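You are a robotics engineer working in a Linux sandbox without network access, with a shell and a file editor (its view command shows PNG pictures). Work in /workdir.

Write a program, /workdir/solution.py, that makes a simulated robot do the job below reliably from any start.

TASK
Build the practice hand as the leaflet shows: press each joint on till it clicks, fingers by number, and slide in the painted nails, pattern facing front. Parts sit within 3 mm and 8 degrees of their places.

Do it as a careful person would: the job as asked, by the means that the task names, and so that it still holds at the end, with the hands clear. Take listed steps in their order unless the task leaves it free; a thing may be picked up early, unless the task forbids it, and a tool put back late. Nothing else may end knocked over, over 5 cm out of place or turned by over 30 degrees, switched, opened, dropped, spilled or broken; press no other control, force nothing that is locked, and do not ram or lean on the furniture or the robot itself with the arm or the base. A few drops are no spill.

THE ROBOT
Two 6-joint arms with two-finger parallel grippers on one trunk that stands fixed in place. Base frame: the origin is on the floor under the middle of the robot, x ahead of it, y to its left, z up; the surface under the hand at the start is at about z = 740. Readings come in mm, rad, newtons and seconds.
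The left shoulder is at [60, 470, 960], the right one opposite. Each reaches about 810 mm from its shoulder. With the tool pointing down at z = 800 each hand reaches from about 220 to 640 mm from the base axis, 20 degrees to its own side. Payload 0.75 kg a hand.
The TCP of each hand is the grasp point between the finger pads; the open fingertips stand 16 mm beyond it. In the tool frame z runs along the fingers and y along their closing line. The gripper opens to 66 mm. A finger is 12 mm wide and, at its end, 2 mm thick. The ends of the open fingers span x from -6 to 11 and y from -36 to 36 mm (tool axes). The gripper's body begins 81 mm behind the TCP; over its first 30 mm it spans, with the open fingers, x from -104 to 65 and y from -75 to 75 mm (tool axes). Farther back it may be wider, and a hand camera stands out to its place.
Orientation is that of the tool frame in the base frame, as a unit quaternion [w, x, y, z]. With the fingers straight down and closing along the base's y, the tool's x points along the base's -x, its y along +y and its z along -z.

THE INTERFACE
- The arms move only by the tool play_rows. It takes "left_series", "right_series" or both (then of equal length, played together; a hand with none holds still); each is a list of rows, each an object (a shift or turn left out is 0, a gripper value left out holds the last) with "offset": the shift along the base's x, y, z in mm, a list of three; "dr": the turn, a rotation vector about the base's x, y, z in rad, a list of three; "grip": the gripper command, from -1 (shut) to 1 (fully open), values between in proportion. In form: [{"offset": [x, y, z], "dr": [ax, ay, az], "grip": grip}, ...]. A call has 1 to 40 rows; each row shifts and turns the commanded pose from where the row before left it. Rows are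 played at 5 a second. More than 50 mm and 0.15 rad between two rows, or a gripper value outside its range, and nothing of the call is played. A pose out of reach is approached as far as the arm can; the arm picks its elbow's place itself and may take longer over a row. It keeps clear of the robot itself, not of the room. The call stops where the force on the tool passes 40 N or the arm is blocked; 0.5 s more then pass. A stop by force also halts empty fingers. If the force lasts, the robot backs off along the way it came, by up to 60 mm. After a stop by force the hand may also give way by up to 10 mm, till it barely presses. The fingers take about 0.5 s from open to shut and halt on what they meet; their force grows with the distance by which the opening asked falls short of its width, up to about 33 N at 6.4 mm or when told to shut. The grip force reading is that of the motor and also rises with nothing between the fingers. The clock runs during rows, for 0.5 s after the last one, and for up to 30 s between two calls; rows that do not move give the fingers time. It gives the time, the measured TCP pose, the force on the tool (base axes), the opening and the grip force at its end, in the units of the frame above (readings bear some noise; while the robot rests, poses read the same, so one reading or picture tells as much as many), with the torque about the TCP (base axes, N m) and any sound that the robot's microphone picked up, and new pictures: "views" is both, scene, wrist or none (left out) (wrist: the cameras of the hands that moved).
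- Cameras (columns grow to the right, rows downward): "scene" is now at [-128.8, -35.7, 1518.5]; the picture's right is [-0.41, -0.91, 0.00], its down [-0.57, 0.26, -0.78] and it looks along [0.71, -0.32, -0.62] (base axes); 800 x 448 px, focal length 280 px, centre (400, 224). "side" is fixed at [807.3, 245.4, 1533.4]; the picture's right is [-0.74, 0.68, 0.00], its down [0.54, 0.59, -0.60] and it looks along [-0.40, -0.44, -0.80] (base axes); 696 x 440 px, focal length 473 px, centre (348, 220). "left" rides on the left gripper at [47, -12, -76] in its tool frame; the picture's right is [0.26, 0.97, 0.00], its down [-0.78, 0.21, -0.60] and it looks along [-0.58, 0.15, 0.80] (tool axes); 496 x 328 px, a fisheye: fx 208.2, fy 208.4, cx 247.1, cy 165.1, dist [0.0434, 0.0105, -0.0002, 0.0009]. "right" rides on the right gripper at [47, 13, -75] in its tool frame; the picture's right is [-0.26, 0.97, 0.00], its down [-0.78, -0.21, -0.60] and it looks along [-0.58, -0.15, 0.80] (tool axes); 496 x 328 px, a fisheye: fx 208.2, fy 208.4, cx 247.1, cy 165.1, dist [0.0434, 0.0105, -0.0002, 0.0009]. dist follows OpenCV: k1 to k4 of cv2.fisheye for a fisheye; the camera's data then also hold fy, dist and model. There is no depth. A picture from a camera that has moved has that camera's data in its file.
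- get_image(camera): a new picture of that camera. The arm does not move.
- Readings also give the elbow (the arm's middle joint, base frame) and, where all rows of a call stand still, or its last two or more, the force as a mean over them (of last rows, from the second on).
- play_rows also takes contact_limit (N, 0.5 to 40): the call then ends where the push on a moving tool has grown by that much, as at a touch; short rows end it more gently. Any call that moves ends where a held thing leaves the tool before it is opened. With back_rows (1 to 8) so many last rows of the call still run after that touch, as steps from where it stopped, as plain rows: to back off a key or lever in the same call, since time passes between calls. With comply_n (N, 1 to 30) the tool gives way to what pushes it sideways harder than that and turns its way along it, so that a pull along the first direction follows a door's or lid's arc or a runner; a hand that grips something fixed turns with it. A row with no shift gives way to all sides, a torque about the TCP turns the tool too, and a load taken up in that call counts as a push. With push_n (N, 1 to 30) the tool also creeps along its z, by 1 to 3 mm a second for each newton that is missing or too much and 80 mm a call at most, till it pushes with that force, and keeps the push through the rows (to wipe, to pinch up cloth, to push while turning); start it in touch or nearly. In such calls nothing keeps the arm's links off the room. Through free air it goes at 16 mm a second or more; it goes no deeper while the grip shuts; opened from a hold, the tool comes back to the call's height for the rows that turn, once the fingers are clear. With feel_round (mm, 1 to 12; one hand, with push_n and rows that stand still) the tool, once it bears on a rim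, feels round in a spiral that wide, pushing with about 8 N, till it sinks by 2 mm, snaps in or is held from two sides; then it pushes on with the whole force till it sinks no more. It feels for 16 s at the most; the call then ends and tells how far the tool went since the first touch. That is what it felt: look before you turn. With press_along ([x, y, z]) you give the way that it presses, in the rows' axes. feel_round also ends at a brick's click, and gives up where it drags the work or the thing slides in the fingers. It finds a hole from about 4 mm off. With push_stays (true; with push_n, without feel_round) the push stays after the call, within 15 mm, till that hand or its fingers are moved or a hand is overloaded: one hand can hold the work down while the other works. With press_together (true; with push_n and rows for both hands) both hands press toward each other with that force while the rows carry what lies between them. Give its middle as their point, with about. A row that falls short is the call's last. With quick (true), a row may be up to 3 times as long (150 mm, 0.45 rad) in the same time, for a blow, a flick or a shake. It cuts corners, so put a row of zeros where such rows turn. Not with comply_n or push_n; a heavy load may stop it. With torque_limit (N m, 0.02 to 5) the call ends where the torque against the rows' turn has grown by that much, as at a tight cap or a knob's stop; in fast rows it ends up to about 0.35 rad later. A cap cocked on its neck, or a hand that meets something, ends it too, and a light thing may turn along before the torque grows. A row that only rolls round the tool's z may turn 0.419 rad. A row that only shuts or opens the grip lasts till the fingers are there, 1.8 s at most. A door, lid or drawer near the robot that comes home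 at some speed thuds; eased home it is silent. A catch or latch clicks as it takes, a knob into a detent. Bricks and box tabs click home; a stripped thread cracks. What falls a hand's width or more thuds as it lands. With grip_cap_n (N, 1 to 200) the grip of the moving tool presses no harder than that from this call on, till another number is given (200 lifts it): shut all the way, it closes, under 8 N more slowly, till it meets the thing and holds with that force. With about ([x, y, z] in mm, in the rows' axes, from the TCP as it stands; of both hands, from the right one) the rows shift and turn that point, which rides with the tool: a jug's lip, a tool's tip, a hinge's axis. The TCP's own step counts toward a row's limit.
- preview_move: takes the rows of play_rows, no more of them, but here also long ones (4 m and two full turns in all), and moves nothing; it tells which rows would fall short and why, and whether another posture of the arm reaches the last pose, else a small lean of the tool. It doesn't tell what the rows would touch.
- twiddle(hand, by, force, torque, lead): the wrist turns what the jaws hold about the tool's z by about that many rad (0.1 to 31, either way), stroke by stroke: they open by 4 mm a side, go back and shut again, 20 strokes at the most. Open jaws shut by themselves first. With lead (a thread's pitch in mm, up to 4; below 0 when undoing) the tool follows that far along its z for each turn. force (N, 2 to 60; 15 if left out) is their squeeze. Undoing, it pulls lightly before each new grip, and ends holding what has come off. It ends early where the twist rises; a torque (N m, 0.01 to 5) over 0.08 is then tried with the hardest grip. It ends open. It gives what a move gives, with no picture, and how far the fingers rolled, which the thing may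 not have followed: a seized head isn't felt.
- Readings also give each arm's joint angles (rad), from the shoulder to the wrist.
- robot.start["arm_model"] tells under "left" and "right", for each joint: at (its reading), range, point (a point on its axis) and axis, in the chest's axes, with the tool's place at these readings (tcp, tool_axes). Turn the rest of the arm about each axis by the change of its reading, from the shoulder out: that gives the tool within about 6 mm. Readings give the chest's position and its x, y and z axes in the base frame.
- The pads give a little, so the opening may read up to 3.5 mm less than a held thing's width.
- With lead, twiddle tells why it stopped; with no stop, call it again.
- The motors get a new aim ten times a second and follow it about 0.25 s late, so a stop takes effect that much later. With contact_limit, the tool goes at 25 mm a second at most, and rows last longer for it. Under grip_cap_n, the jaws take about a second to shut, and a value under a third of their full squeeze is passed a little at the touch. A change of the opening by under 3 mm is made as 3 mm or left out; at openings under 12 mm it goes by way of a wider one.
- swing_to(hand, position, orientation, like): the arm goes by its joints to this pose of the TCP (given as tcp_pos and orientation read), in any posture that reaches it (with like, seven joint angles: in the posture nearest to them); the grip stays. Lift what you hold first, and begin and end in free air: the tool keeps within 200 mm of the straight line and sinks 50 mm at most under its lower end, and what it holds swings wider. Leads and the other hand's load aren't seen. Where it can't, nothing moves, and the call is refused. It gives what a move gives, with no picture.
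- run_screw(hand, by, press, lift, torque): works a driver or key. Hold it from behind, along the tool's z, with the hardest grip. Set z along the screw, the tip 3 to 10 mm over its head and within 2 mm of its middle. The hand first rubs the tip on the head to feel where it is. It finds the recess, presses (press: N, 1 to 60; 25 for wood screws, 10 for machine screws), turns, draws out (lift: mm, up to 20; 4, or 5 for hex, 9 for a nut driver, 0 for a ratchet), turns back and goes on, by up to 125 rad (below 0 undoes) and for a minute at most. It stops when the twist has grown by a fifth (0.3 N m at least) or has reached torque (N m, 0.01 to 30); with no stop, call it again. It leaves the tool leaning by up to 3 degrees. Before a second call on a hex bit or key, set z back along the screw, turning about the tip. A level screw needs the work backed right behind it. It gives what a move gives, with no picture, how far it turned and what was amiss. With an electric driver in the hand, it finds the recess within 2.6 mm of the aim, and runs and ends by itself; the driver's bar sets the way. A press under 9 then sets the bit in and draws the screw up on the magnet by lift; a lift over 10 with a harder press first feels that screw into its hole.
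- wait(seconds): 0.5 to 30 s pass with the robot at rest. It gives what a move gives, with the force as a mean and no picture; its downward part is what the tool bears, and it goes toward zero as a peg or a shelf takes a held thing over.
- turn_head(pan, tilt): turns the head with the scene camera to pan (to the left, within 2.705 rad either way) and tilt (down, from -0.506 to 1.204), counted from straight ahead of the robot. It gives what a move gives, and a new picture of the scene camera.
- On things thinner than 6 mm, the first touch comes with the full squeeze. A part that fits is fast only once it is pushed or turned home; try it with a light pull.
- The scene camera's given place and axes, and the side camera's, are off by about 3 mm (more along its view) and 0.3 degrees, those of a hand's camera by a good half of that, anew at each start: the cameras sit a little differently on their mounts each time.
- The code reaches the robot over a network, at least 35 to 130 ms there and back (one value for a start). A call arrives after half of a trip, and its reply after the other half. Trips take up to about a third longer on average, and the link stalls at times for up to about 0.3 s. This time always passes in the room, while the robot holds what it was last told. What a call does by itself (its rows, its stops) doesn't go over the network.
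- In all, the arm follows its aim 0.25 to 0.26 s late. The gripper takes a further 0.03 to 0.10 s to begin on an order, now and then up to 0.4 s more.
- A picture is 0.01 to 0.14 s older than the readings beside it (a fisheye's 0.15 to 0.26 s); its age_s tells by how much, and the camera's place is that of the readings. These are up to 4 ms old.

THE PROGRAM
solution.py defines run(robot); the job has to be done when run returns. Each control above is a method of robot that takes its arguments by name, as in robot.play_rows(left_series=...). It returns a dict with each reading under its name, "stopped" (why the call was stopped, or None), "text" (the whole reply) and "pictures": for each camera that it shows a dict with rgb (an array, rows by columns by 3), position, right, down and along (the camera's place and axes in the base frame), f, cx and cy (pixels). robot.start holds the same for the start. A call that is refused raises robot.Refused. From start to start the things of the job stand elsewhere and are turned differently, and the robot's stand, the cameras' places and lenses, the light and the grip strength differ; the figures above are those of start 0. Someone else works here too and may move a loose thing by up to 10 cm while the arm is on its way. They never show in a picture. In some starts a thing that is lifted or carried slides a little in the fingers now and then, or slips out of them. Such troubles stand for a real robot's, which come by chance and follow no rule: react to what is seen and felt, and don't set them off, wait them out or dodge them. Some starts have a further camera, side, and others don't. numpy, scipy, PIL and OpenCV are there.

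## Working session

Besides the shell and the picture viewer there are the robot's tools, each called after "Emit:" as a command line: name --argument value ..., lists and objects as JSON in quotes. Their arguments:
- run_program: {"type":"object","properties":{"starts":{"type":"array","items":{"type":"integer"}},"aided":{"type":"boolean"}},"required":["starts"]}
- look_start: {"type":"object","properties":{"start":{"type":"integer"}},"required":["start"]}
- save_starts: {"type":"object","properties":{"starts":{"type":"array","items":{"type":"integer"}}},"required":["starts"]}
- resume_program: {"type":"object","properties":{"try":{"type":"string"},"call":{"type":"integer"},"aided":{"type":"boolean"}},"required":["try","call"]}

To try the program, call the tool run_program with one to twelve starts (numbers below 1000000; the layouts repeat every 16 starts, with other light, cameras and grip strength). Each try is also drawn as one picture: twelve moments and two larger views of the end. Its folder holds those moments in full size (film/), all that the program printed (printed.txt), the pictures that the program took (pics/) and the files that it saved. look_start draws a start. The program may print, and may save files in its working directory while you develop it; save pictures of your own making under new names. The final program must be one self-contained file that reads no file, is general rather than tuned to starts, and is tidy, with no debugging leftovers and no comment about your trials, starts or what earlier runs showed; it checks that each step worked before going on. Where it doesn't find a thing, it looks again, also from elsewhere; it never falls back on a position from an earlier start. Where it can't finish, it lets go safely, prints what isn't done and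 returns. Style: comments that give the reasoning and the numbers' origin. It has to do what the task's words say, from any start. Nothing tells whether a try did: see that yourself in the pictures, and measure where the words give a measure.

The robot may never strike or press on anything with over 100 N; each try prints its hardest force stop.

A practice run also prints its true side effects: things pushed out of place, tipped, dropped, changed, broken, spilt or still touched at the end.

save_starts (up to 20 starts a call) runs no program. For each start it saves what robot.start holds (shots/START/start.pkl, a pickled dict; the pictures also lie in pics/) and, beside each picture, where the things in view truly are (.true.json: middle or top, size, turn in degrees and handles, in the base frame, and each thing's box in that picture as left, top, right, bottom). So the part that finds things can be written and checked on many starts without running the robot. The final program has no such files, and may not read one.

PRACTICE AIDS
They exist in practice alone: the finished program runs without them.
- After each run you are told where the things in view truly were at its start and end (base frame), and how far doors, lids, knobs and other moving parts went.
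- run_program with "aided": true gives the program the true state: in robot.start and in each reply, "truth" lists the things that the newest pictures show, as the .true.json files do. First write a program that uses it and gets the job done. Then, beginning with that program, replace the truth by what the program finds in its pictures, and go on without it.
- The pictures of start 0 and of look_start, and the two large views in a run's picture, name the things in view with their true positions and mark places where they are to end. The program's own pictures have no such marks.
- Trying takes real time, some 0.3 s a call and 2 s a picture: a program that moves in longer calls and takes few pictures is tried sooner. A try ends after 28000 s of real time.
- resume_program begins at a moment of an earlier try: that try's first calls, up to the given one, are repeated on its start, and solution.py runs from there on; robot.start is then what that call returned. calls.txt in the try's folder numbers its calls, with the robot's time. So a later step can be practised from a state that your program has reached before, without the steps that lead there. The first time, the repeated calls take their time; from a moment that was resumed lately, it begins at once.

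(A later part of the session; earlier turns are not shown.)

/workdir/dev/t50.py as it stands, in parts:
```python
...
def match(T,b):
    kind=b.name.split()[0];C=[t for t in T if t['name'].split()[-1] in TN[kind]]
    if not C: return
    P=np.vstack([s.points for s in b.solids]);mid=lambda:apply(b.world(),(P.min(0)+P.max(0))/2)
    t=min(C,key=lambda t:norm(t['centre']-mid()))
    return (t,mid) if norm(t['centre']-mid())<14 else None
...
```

View /workdir/v/d.png

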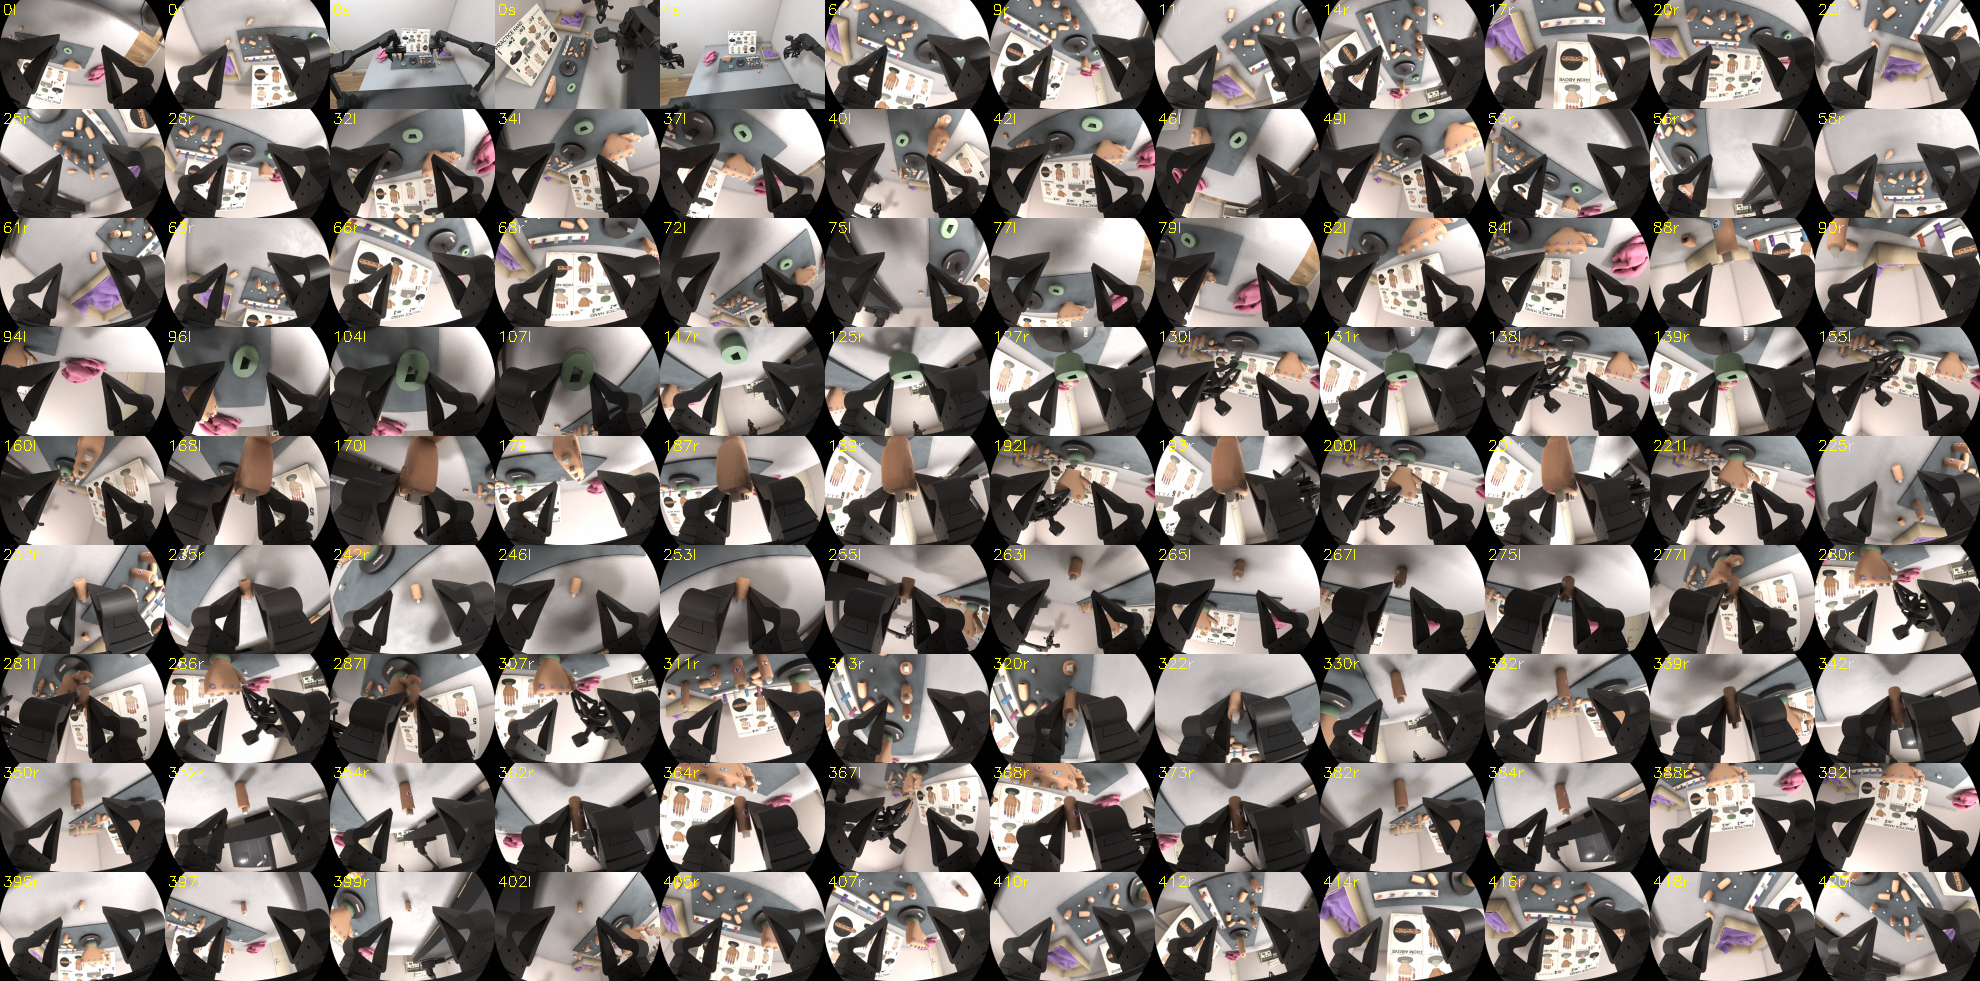

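View /workdir/v/a.png

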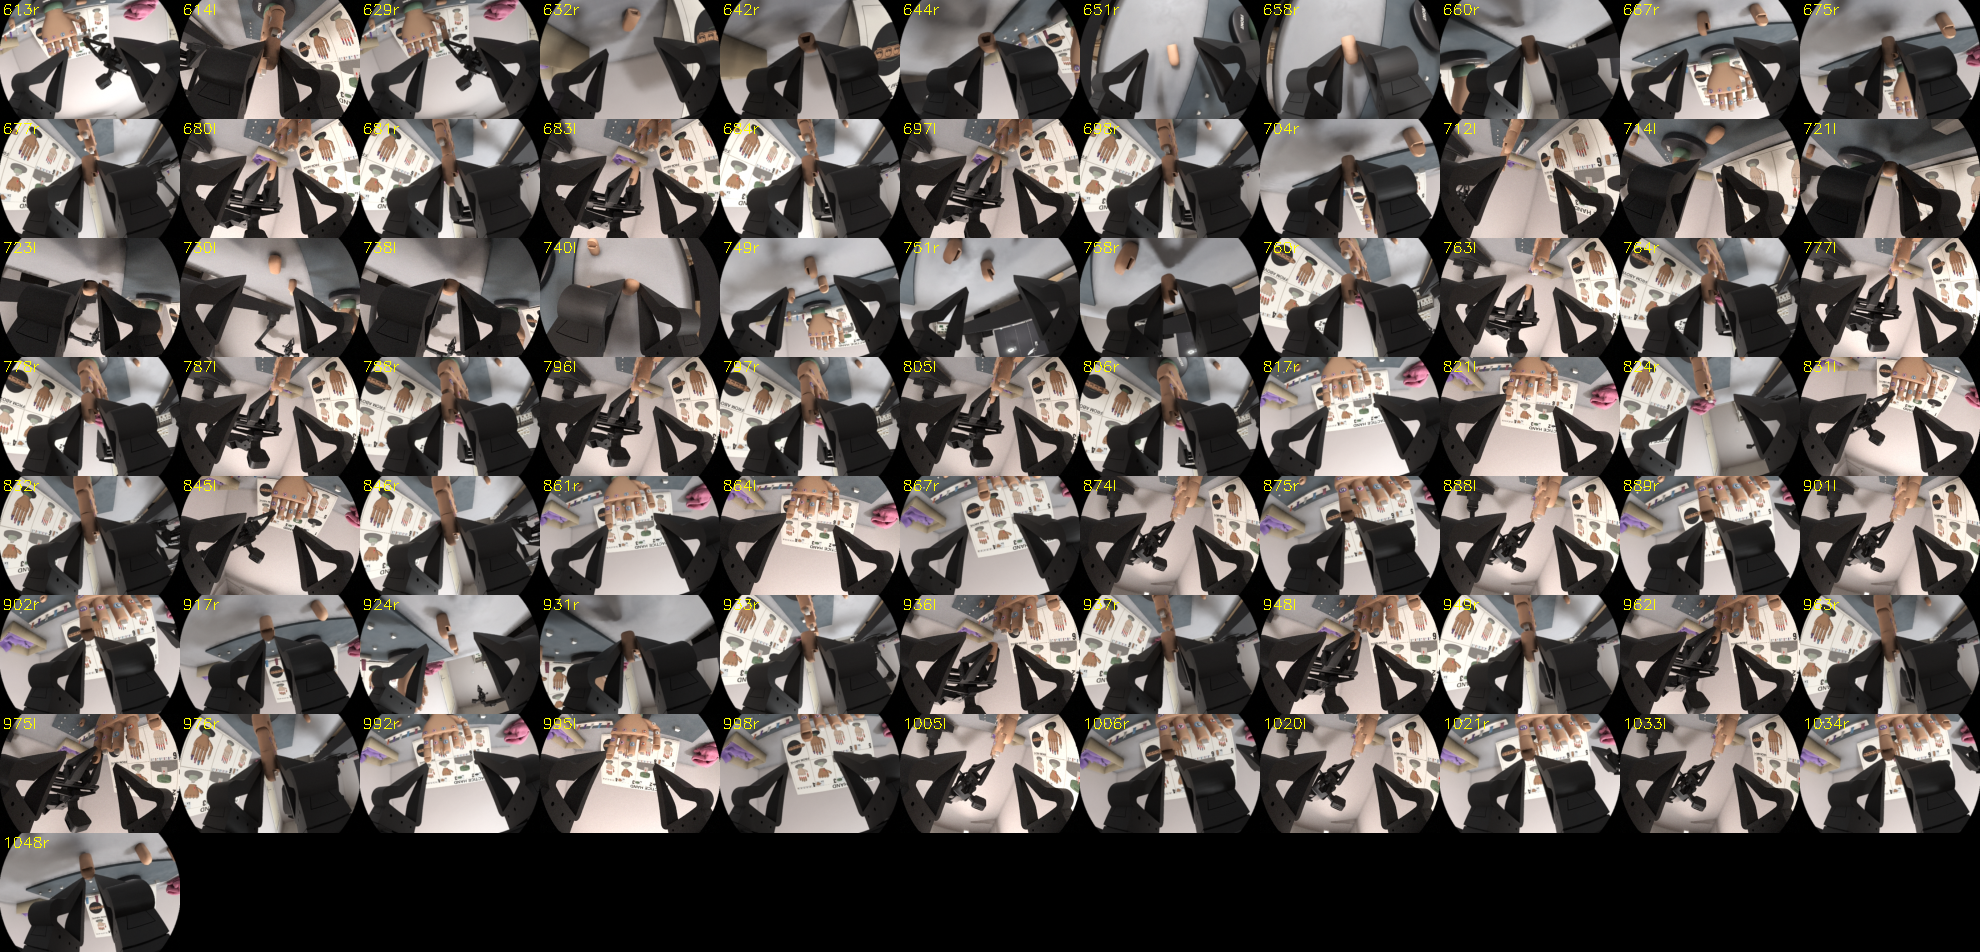

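```bash
cd /workdir; ls runs/077_start125/pics | grep png | awk -F_ '$1>540 && $1<640' | tr '\n' ' '; echo; awk 'NR>1{printf "%s:%.1f ",$1,$2-p} {p=$2}' runs/077_start125/calls.txt | tr ' ' '\n' | sed -n '540,600p' | tr '\n' ' '; echo; cat runs/077_start125/pics/613_right.json | head -c 600; echo; grep -n "^FINGER_LENGTH\|^HOLDERS\|^PEG_HEIGHT\|^COLOUR" -A1 src/*.py; python - <<'EOF'
import glob,cv2,numpy as np,re
T=[]
F=sorted([(int(re.match(r'(\d+)_',f.split('/')[-1])[1]),f) for f in glob.glob('runs/077_start125/pics/*.png')])
for n,f in [x for x in F if 590<x[0]<632 and 'right' in x[1]][-4:]:
    im=cv2.imread(f)[::-1,::-1];im=cv2.resize(im[130:310,130:310],None,fx=2.7,fy=2.7,interpolation=cv2.INTER_CUBIC);im=(255*(im/255)**.65).astype(np.uint8)
    cv2.putText(im,str(n),(5,25),0,.9,(0,255,255),2);T.append(im)
U=[]
for n in ('006','020','028','311'):
    im=cv2.imread(f'runs/077_start129/pics/{n}_right.png')[::-1,::-1];im=cv2.resize(im[88:328,130:370],(486,486),interpolation=cv2.INTER_CUBIC);U.append(im)
T+=[T[0]*0]*(4-len(T))
cv2.imwrite('v/a.png',np.vstack([np.hstack(T),np.hstack(U)]))
EOF
grep -n "^class Search" -A175 src/g_finding.py | cut -d- -f2-
```

```text
546_right.png 547_left.png 553_left.png 561_right.png 570_right.png 572_right.png 581_left.png 588_left.png 590_left.png 593_right.png 594_left.png 596_right.png 597_left.png 613_right.png 614_left.png 629_right.png 632_right.png 
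541:0.8 542:0.8 543:2.2 544:0.7 545:0.9 546:1.8 547:1.8 548:1.3 549:1.6 550:1.4 551:1.3 552:1.6 553:1.8 554:1.3 555:1.6 556:1.3 557:1.6 558:1.4 559:1.4 560:0.7 561:0.9 562:1.6 563:1.4 564:1.3 565:1.4 566:1.4 567:1.6 568:1.3 569:1.4 570:1.4 571:1.3 572:2.0 573:2.0 574:1.5 575:2.0 576:0.8 577:7.7 578:5.0 579:0.8 580:3.5 581:2.4 582:1.5 583:1.6 584:1.6 585:1.6 586:1.5 587:2.0 588:0.8 589:5.4 590:0.8 591:2.0 592:1.6 593:1.4 594:1.5 595:1.8 596:8.0 597:0.7 598:2.8 599:1.6 600:1.3 601:1.6 
{"position": [309.6, 0.5, 880.9], "right": [-0.2038, 0.9596, 0.1939], "down": [-0.232, -0.2398, 0.9427], "along": [0.9511, 0.1472, 0.2715], "f": 208.2, "cx": 247.1, "cy": 165.1, "fy": 208.4, "dist": [0.0434, 0.0105, -0.0002, 0.0009], "model": "fisheye", "age_s": 0.195}
src/b_shapes.py:139:COLOUR = {1: 'grey', 2: 'orange', 3: 'blue', 4: 'pink', 5: 'purple'}    # of label and nail, from the leaflet
src/b_shapes.py:140:FINGER_LENGTH = {1: 27.8, 2: 43.7, 3: 52.5, 4: 47.7, 5: 34.6}           # without the peg
src/b_shapes.py-141-PALM_SEAT = {1: (-73.2, 0., 52.1), **{n: ((n - 3.5) * 25.5, 0., 85.1) for n in (2, 3, 4, 5)}}
--
src/b_shapes.py:144:PEG_HEIGHT, BOARD_THICKNESS = 9., 8.
src/b_shapes.py-145-TABLE = 740.                                                            # from the robot's description
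--
src/b_shapes.py:147:HOLDERS = [(110. + 40 * k, y, 0.) for y in (-68., -5.) for k in range(5)]
src/b_shapes.py-148-RACK_SLOTS = [(110. + 40 * k, 62., 2.) for k in range(5)]
145:class Search:
    """Looks for loose parts of one paint: first where all sights agree on its colour, then by their outlines."""
    CELL, YAWS = 2., rad(np.arange(0, 360, 10))
    RESTS = 2                            # standing and lying
    LEVELS, SWELL = (8., 24., 40.), 0    # heights over the ground at which colours are compared; mm added to a part
    DEMANDS = 0.7, 0.55                  # labels and pegs break up the paint, so less is asked in the end

    def __init__(self, sights, board, stand, known, paint):
        self.sights, self.board, self.stand, self.known, self.paint = sights, board, stand, list(known), paint
        axes = np.arange(230, 800, self.CELL), np.arange(-520, 420, self.CELL)    # the table within reach
        self.size, self.places = tuple(map(len, axes)), np.stack(grid(*axes), 1)
        self.ground = self.heights()
        points = np.vstack([np.c_[self.places, self.ground + level] for level in self.LEVELS])
        self.samples = [self.sample(sight, points) for sight in sights]
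        self.spent = np.zeros(len(points), bool)
        self.explain(self.known)

    def heights(self):
        return ground(self.board, self.places) + 17 * (norm(self.places - self.stand.world()[:2, 3], axis=1) < 55)

    def sample(self, sight, points):
        hues, beam, weight = sight.sample(points)
        return shows(hues, HUES[self.paint]), beam, weight

    def explain(self, parts):
        """What these parts cover in the pictures says nothing about others."""
        for sight, (_, beam, weight) in zip(self.sights, self.samples):
            weight[sight.covered(parts)[beam]] = 0

    def stencil(self, part, pose):
        """The cells that a resting part fills, level by level."""
        steps = np.arange(-(part.length // 4 + 22), part.length // 4 + 23) * self.CELL
        z, x, y = grid(self.LEVELS, steps, steps)
        points = apply(inv(pose), np.c_[x, y, z])
        filled = np.zeros(len(points), bool)
        for solid in part.solids:
            near = np.nonzero(norm(points - solid.middle, axis=1) < solid.radius)[0]
            filled[near] |= (solid.distance(points[near]) < self.SWELL) & (solid.paint == part.solids[0].paint)
        return filled.reshape(len(self.LEVELS), len(steps), -1).astype(np.float32)

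    def guesses(self, stencils, demand):
        """Parts and poses whose stencils fit the best spot about equally well.

        A cell counts for a part where more than the share demand of the sights shows the paint.
        """
        agreed = sum(weight * (shown - demand) for shown, _, weight in self.samples) / (
            sum(weight for _, _, weight in self.samples) + 0.5)
        agreed = np.where(self.spent, -0.3, agreed).astype(np.float32).reshape((-1,) + self.size)
        scores = np.zeros((len(stencils), len(self.places)), np.float32)
        for row, (*_, stencil) in zip(scores, stencils):
            for layer, cells in zip(agreed, stencil / np.sqrt(stencil.sum())):
                if cells.any():
                    row += cv2.filter2D(layer, -1, cells, borderType=cv2.BORDER_CONSTANT).ravel()
        spot = self.places[scores.max(0).argmax()]
        near = np.nonzero(norm(self.places - spot, axis=1) < 12)[0]
        scores, best = scores[:, near], {}
        for (part, rest, yaw, _), row in zip(stencils, scores):
            if row.max() > max(0.8, 0.75 * scores.max(), best.get((part, rest), (0,))[0]):
                best[part, rest] = row.max(), near[row.argmax()], yaw
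        return spot, [(part, rest, cell, yaw) for (part, rest), (_, cell, yaw) in best.items()]

    def poses(self, part, rest, cell, yaw):
        """A blob doesn't tell which way round a part is, unless it stands on a keyed holder."""
        at = shift(*self.places[cell], self.ground[cell])
        if rest:
            return [at @ turn(Z, yaw + half) @ part.rests()[rest] @ roll
                    for half in (0, np.pi) for roll in part.rolls()]
        if not part.round:
            return [at @ turn(Z, yaw + half) for half in (0, np.pi)]
        holder = holder_under(self.board, at[:3, 3])
        return at @ turn(Z, self.YAWS[::4]) if holder is None else [holder]

    def judge(self, part, pose):
        """Fits a guess to the nearest sights; its merit is the outline that is found less that which isn't."""
        part.parent, part.pose = None, pose
        for sight in self.sights:
            sight.bodies = sight.fixtures + self.known + [part]
        clear = [-sight.sample(part.middle()[None] + 3 * UP)[2][0] for sight in self.sights]
        sights = [self.sights[k] for k in np.argsort(clear)[:7]]
        degrees = 8 if holder_under(self.board, pose[:3, 3]) is None else 2
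        if part.kind == 'palm' and part.lying():    # it is so large that it mostly lies propped up on something
            fit_guess(sights, part, pose, leeway(pose, 10, 20, 10), (24, 16, 12, 8))
        fit = fit_guess(sights, part, part.pose, leeway(part.pose, 3, degrees, 1.5), (5, 3, 2))
        return fit.merit(), fit.share(), part.pose

    def readings(self, guesses):
        """Merit, share and pose of the best fit of each part that a spot may be."""
        judged = [(*self.judge(part, pose), part) for part, *guess in guesses for pose in self.poses(part, *guess)]
        for _ in range(2):
            _, share, pose, best = max(judged, key=lambda entry: entry[0])
            # A blob is drawn aside by things of a like colour, and doesn't show that a part is propped
            # up; so each lying part starts again from either end of the best fit.
            if best.round and abs(pose[Z, Z]) < 0.7 and share > 0.45:
                ends = pose, pose @ shift(z=best.trunk) @ turn(X, np.pi)
                judged += [(*self.judge(part, end @ roll), part) for part, rest, *_ in guesses if rest
                           for end in ends for roll in part.rolls()]
            if share > 0.75:
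                break
        return {entry[3].name: entry[:3] for entry in sorted(judged, key=lambda entry: entry[0])}

    def rolled(self, part, pose):
        """A lying part may be rolled to one side, though it seldom is; face up, it would show its label or slot."""
        judged = [self.judge(part, pose @ turn(Z, roll)) for roll in rad(np.arange(0, 360, 45))]
        odds = np.interp([pose[Z, Y] for _, _, pose in judged], (-1, -0.85, 0.85, 1), (8, 0, 0, 25))
        return judged[np.argmax(odds + [merit for merit, _, _ in judged])][2]

    def find(self, wanted):
        """Gives poses to the wanted parts that it finds and returns these.

        A thumb looks much like a tip, and fingers differ by 4 mm; so the spots are shared out once all are known.
        """
        kinds, spots = {part.name: part for part in wanted}, []
        stencils = [(part, rest, yaw, self.stencil(part, turn(Z, yaw) @ part.rests()[rest]))
                    for part in kinds.values() for rest in range(self.RESTS)
                    for yaw in self.YAWS[:36 if part.kind == 'palm' else 18 if rest or not part.round else 1]]
        for demand in np.repeat(self.DEMANDS, (len(wanted) + 1, 4)):
            spot, guesses = self.guesses(stencils, demand)
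            if not guesses:
                continue
            readings = self.readings(guesses)
            self.told(spot, readings)    # DEV
            name, (_, share, pose) = max(readings.items(), key=lambda item: item[1][0])
            if share > FOUND:
                spots.append((readings, Frame(pose, None, kinds[name].shapes)))
                if len(spots) == len(wanted):
                    break
                self.known.append(spots[-1][1])
                self.explain(self.known[-1:])
            self.spent |= np.tile(norm(self.places - spot, axis=1) < (10 if share > 0.35 else 30), len(self.LEVELS))
        merits = np.reshape([[readings.get(part.name, (-300,))[0] for part in wanted] for readings, _ in spots],
                            (-1, len(wanted)))
        self.merits = merits    # DEV
        found = []
        for row, column in zip(*linear_sum_assignment(merits, maximize=True)):
            (readings, stand_in), part = spots[row], wanted[column]
            _, share, pose = readings.get(part.name, (0, 0, None))
            if share > FOUND:
                self.known = [body for body in self.known if body is not stand_in]
                part.pose = self.rolled(part, pose) if part.round and abs(pose[Z, Z]) < 0.7 else pose
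                self.known.append(part)
                found.append(part)
        return found

    def told(self, spot, judged): pass    # DEV


class PalmSearch(Search):
    """The same for a palm that may have fallen: lying, it turns a flat face to the light, so glare counts half."""
    RESTS = 3    # its thumb tells face up from face down

    def sample(self, sight, points):
        hues, beam, weight = sight.sample(points)
        glare = glossed(hues)
        return shows(hues, HUES[self.paint]) | glare, beam, weight * (1 - 0.5 * glare)


class NailSearch(Search):
    """The same for a nail: it lies flat, perhaps on the rack, unless it has dropped into a slot."""
    LEVELS, SWELL, DEMANDS = (1.,), 1., (0.45, 0.25)    # pattern and gloss hide much of its colour

    def within(self, frame, middle, half_size):
        local = apply(inv(frame.world()), np.c_[self.places, np.zeros(len(self.places))])
        return (np.abs(local[:, :2] - middle) < half_size).all(1)

    def heights(self):
        return super().heights() + 11.6 * self.within(self.board, (190, 63), (97, 10))

    def sample(self, sight, points):
        if self.paint in HUES:
            return super().sample(sight, points)
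        # The thumb's nail has no colour, but only the rack, the stand's lettering and the leaflet are as light.
        white = (self.within(self.board, (190, 63), (101, 14)) | self.within(self.stand, (0, -42), (20, 8))
                 | self.within(self.board, (0, 400), (600, 260)))
        hues, beam, weight = sight.sample(points)
        light = np.uint8(sight.image[::sight.STRIDE, ::sight.STRIDE].mean(2))
        lighter = (light > 1.08 * cv2.medianBlur(light, 21)).ravel()[beam]
```

View /workdir/v/a.png

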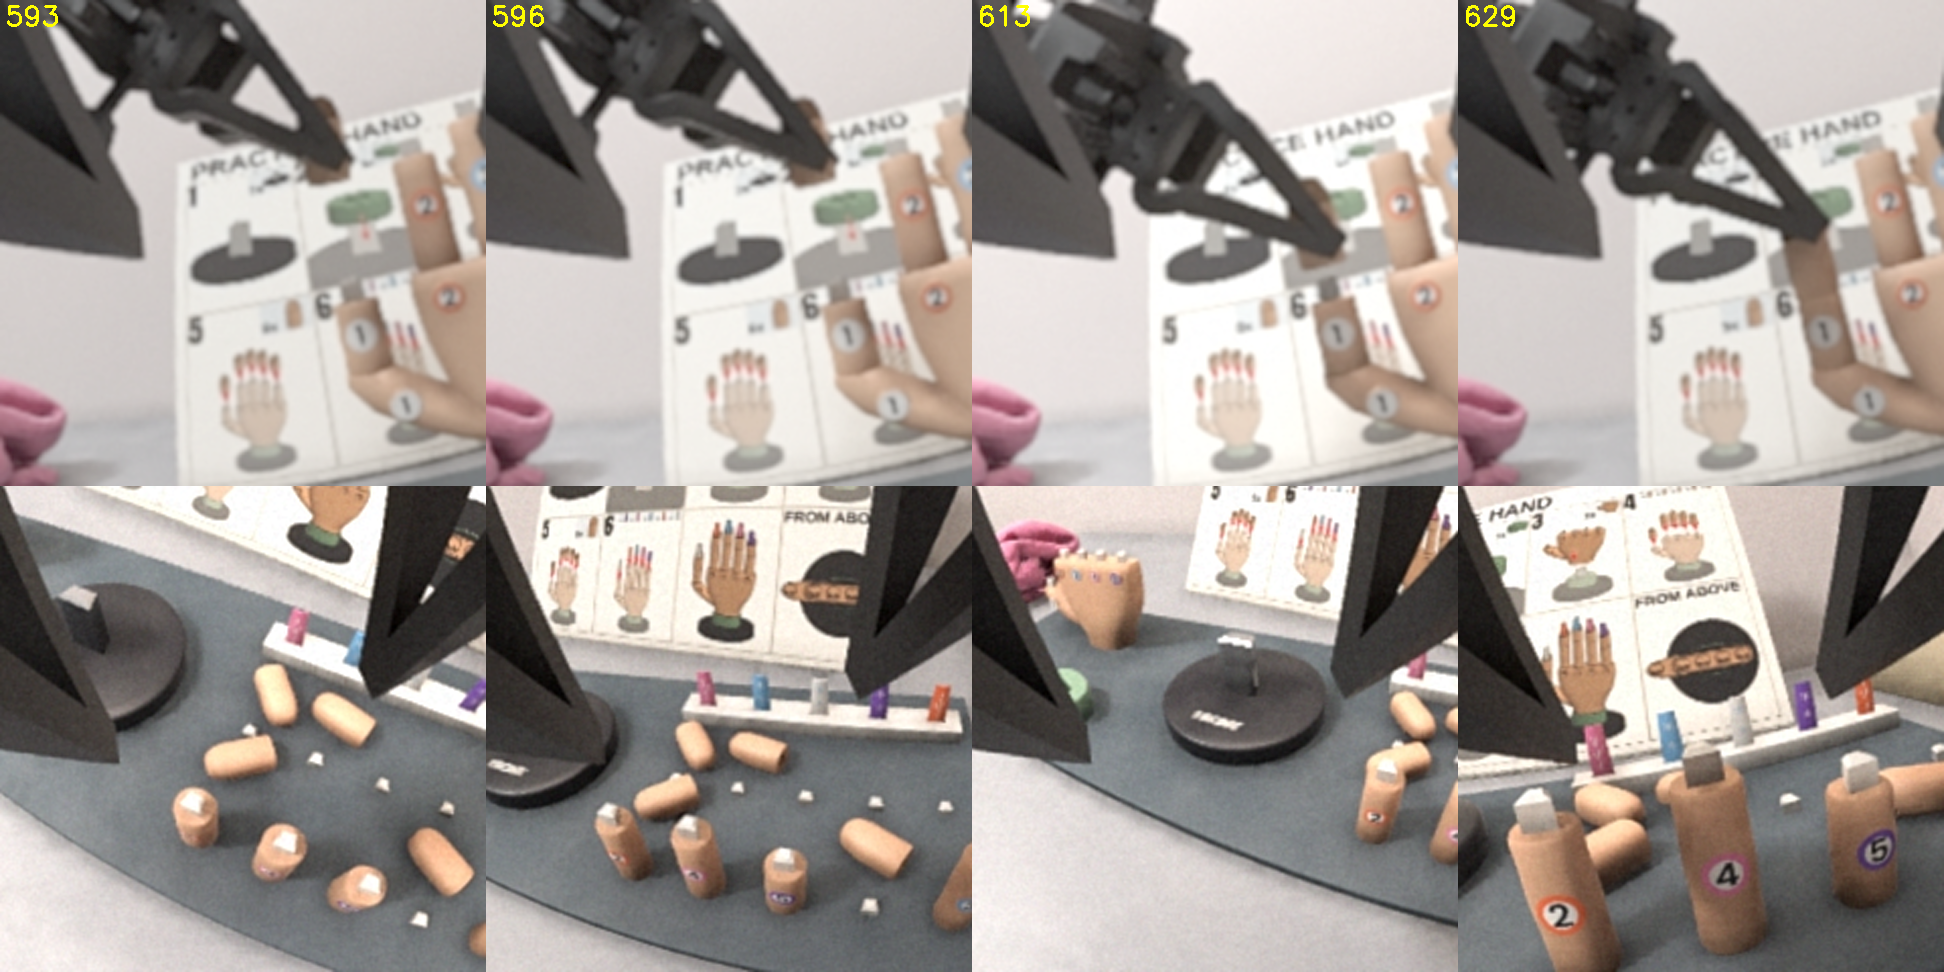

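```bash
cd /workdir && ls src && cmp solution.py dev/final_4.py && wc -l src/*.py solution.py && cat src/i_scout.py
```

```text
a_math.py
b_shapes.py
c_vision.py
d_arm.py
e_clearance.py
f_parts.py
g_finding.py
h_bench.py
i_scout.py
j_hands.py
k_job.py
   166 src/a_math.py
   236 src/b_shapes.py
   302 src/c_vision.py
   290 src/d_arm.py
   138 src/e_clearance.py
   320 src/f_parts.py
   338 src/g_finding.py
   226 src/h_bench.py
   216 src/i_scout.py
   396 src/j_hands.py
   227 src/k_job.py
  2803 solution.py
  5658 total


# ---------------------------------------------------------------- moving about and searching

PARKED = np.array([0., -0.55, 2.1, 0., 1.4, 0.])    # folded, straight ahead of the shoulder
# Views of the board: a point of it, then azimuth, tilt and roll of the tool. They
# differ in every joint, so that they also calibrate the arms.
TOUR = {'right': ((120, -25, 0, 5, 0), (70, -15, 30, 25, 0), (250, -90, -45, -10, 0), (200, 0, 70, 20, 0),
                  (210, 105, -10, 5, 0), (150, 15, 0, 25, 0), (290, 0, -70, 10, 0), (150, -25, 0, 0, 150),
                  (10, -45, 0, 28, 0)),
        'left': ((-110, -25, 0, 8, 0), (-70, -15, 20, 25, 0), (-150, -25, -55, 10, 0), (-110, -25, 60, 25, 0),
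                 (-50, 15, -10, 33, 0), (-130, -60, 0, 5, 140), (0, -15, 20, 38, 0))}
# The same for the table round the board.
OUTSKIRTS = {'right': ((40, -190, 0, -5, 0), (60, -170, 60, 10, 0), (200, -190, -30, -15, 0), (380, -100, -40, -10, 0),
                       (350, -150, 20, -10, 0), (70, 110, 20, 30, 0), (130, 130, -10, 25, 0)),
             'left': ((-40, -190, 0, -5, 0), (-60, -170, 60, 10, 0), (-200, -190, -30, -15, 0), (-300, -60, -30, -5, 0),
                      (-70, 110, 20, 30, 0), (-170, 120, -10, 25, 0))}
# Nearly level views past the board's ends, which tell how high the things there are.
FLANKS = {'right': ((380, 110, -30, 60, 0), (380, 80, -50, 55, 0)), 'left': ((-390, 20, -30, 55, 0),)}


def aimed(arm, point, distance, azimuth, tilt, roll=0):
    """Poses of the tool in which its camera has a point in the part of the picture that is free of the jaws."""
    sight = unit(np.array([-0.3, -0.12 * SIDE[arm.hand], 0.95]))
    camera = arm.mount[:3, 3] + np.multiply.outer(distance, sight)
    return shift(*point) @ leaning(azimuth, tilt, roll) @ shift(*-camera.T)


class Scout(Bench):
    """Moves the hands through free air and finds the kit with their cameras."""

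    def go(self, arm, pose, at_least=0.):
        """Goes to over a pose, as near to it as is safe without a look."""
        held = self.held(arm)
        load = apply(held.pose, held.cloud(4)) if held else np.zeros((0, 3))
        others = arm_cloud(self.other(arm))
        up, across = way_to(arm, pose, self.relief([held], [others]), load, at_least)
        # A relief knows no overhangs, and the other hand may be one.
        hand, tree = np.vstack(hand_points(round(arm.width))), KDTree(others)
        gaps = [tree.query(apply(tool, hand), distance_upper_bound=14)[0].min()
                for tool in arm.pose_at(np.array([arm.q] + up))]
        if min(gaps) < min(gaps[0] - 2, 14):
            raise NoWay('the other hand is over the %s one' % arm.hand)
        if held or arm.width > OPEN - 5:
            arm.follow(up + across)
        else:
            arm.follow(up)
            arm.follow(across or [arm.q], opening=OPEN)

    def park(self, arm):
        """If the other hand is over this one, it has to go first; if both are caught, this one backs out."""
        for _ in range(3):
            for some in (arm, self.other(arm)):
                if np.abs(arm.q - PARKED).max() < 0.2:
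                    return
                try:
                    self.go(some, some.pose_at(PARKED))
                except NoWay:
                    if some is not arm:
                        arm.glide(arm.tool.pose @ shift(z=-25))
        raise NoWay('the %s hand finds no way out' % arm.hand)

    def travel(self, arm, pose, at_least=0.):
        """The other arm first gets out of the way."""
        self.park(self.other(arm))
        self.go(arm, pose, at_least)

    def watch(self, arm, point):
        """Brings the other hand's camera to where it sees a point at right angles to this one's.

        Each then shows the depth that the other can't; near and nearly level is best.
        """
        watcher = self.other(arm)
        azimuth, tilt, distance = grid(np.arange(-90, 91, 15), (10, 22, 35, 48, 60, 72),
                                       (140, 160, 185, 220, 260, 300, 350, 400))
        tools = aimed(watcher, point, distance, azimuth, tilt)
        sights = unit(point - apply_each(tools, watcher.mount[:3, 3]))
        costs = (np.where(spare(watcher.joints_for(tools)) > 0, distance / 60, np.inf) + 2 * np.abs(sights[:, Z] + 0.1)
                 + 4 * (sights @ unit(point - arm.camera.world()[:3, 3])) ** 2)
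        swings = shift(*point) @ turn(Z, rad([-18, -9, 0, 9, 18])) @ shift(*-point)    # as the part is turned into line
        relief = self.relief(clouds=[apply(swing, arm_cloud(arm)) for swing in swings])
        for k in np.argsort(costs)[:np.isfinite(costs).sum()]:
            if relief.gaps(tools[k:k + 1], np.vstack(hand_points(OPEN)), [22])[0, 0] > 14:
                note('watch', describe(tools[k]), distance[k])    # DEV
                return self.go(watcher, tools[k])
        raise Trouble('there is no place to watch from')

    def sight_of(self, arm, point, azimuth, tilt, roll=0, distance=230):
        """Looks at a point from about the given side, counted from the shoulder's; None if the hand can't."""
        side, ahead = SIDE[arm.hand], np.degrees(np.arctan2(*(point - shoulder(arm.hand))[1::-1]))
        aside, steeper, farther = grid(np.arange(-30, 31, 15), np.arange(-20, 41, 5), (0, -30, 40))
        tools = aimed(arm, point, distance + farther, ahead + side * azimuth + aside, tilt + steeper, side * roll)
        costs = np.abs(aside) / 15 + np.abs(steeper) / 7 + np.abs(farther) / 25
        clear = self.relief().gaps(tools, np.vstack(hand_points(OPEN, True)), [13])[0] > 15
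        costs[~clear | (spare(arm.joints_for(tools)) < 0.1)] = np.inf
        for k in np.argsort(costs)[:min(3, np.isfinite(costs).sum())]:
            try:
                self.travel(arm, tools[k])
            except NoWay:
                continue
            return self.sight(self.look(arm, 2), arm.tints)

    def tour(self, stops):
        """Sights from those stops that the hands can get to."""
        return list(filter(None, [self.sight_of(arm, apply(self.board.pose, (x, y, 0)), *angles)
                                  for arm in self.arms for x, y, *angles in stops[arm.hand]]))

    def circle(self, point):
        """Sights of the table round a point from four sides."""
        point = np.r_[point[:2], TABLE + 15]
        arms = sorted(self.arms, key=lambda arm: norm(point - shoulder(arm.hand)))
        second = arms[1] if norm(point - shoulder(arms[1].hand)) < 720 else arms[0]
        return list(filter(None, [self.sight_of(arm, point, *angles) for arm, angles in (
            (arms[0], (-50, 5)), (arms[0], (0, 25)), (arms[0], (60, 15)), (second, (15, 5)))]))

    def face(self):
        """Sights of the hand on the stand from the front, one by each camera."""
        point = apply(self.stand.world(), (-15, 0, 170))
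        return list(filter(None, [self.sight_of(arm, point, -35, 45, 0, 190) for arm in self.arms]))

    def examine(self, nail):
        """Tells which way round a fallen nail lies.

        Its pattern shows through, so only the curve of its ends tells its front; that takes close, slanting looks.
        """
        arm = min(self.arms, key=lambda arm: norm(nail.middle() - shoulder(arm.hand)))
        sights = [self.sight_of(arm, nail.middle(), azimuth, 28, 0, 140) for azimuth in (-70, -20, 30, 80)]
        sights, guess, fits = [sight for sight in sights if sight], nail.pose, []
        for sight in sights:
            sight.bodies = sight.fixtures + self.parts
        for some in [np.eye(4)] + nail.lookalikes():
            fit = fit_guess(sights, nail, guess @ some, leeway(guess @ some, 3, 8, 2))
            if fit.share() > FOUND:
                fits.append((np.minimum(np.square(fit.misses), 1).mean(), nail.pose))
        note('examine', len(sights), *['%.2f' % fit[0] ** .5 for fit in fits])    # DEV
        nail.pose = min(fits, key=lambda pair: pair[0])[1] if fits else guess
        nail.settle()

    def find_missing(self, sights):
        """Large parts first, as they may hide the others."""
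        for sight in sights:
            self.check_loose(sight)
        for names in [('cuff',), ('palm',), ('finger', 'tip')] + [('nail %d' % n,) for n in COLOUR]:
            wanted = [part for part in self.missing if part.name.startswith(names)]
            if wanted and sights:
                fallen = wanted[0].kind == 'palm' and wanted[0].losses
                method = NailSearch if wanted[0].kind == 'nail' else PalmSearch if fallen else Search
                for part in method(sights, self.board, self.stand, self.parts, wanted[0].paint).find(wanted):
                    note('found', part.name, part.middle(), 'lying' * int(part.lying()))    # DEV
                    self.missing.remove(part)
                    self.parts.append(part)
                    if part.last_seen is not None and norm(part.middle() - part.last_seen) > 15:
                        part.shunned = []
                    if part.kind == 'nail' and part.lying():
                        self.examine(part)
        self.lay_floor()

    def doubt_names(self):
        """A missing finger or tip may have been taken for another; so the lying ones are told apart anew."""
        if any(part.round for part in self.missing):
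            for part in self.loose():
                if part.round and part.lying():
                    self.lose(part)

    def search(self):
        """Looks for the missing parts where they were last seen, then all over the board, then round it."""
        if any(part.round and part.losses % 3 == 2 for part in self.missing):    # it keeps going missing
            self.doubt_names()
        sights = self.face() if any(part.kind == 'nail' for part in self.missing) else []
        for place in [part.last_seen for part in self.missing if part.last_seen is not None]:
            sights += self.circle(place)
        self.find_missing(sights)
        for stops in (TOUR, OUTSKIRTS):
            if self.missing:
                sights += self.tour(stops)
                self.doubt_names()
                self.find_missing(sights)
        for part in self.missing:
            part.last_seen = None

    def overlook(self):
        """Finds the board with the head's camera, once the hands are out of its way."""
        for arm in self.arms:
            self.park(arm)
        for pan, tilt in ((-0.1, 0.75), (-0.4, 0.65), (0.2, 0.85)):
            picture = self.robot.turn_head(pan=pan, tilt=tilt)['pictures']['scene']
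            view = View(picture, Frame(camera_pose(picture)), [self.board, self.stand])
            if find_board(view, self.board, self.stand):
                self.overview = view
                return self.lay_floor()
        raise Trouble('the board was not found')

    def survey(self):
        """Finds the kit and the clutter with the cameras of the hands."""
        if not self.overview:
            self.overlook()
        sights = self.tour(TOUR)
        if min(len(arm.sightings) for arm in self.arms) < 4:
            raise Trouble("the hands' cameras don't make out the board")
        for sight in sights:    # the first pictures gain from what later ones showed of the stand
            Fit([sight], [self.board, self.stand], {sight.frame: spread(1.5, 0.5)}, (4, 3, 2))
        slots = dict(zip(nails_in_rack(sights, self.board), RACK_SLOTS))
        for nail in [part for part in self.missing if part.kind == 'nail']:
            nail.pose = self.board.pose @ shift(*slots[nail.number])
            self.missing.remove(nail)
            self.parts.append(nail)
        self.find_missing(sights)
        if self.missing:
            sights += self.tour(OUTSKIRTS)
            self.doubt_names()
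            self.find_missing(sights)
        sights.append(self.sight(self.overview, []))
        for stops in (None, FLANKS):    # the hands only go low once they know where they may
            sights += self.tour(stops) if stops else []
            self.clutter = clutter(sights, self.board, self.parts)
            self.lay_floor()
```

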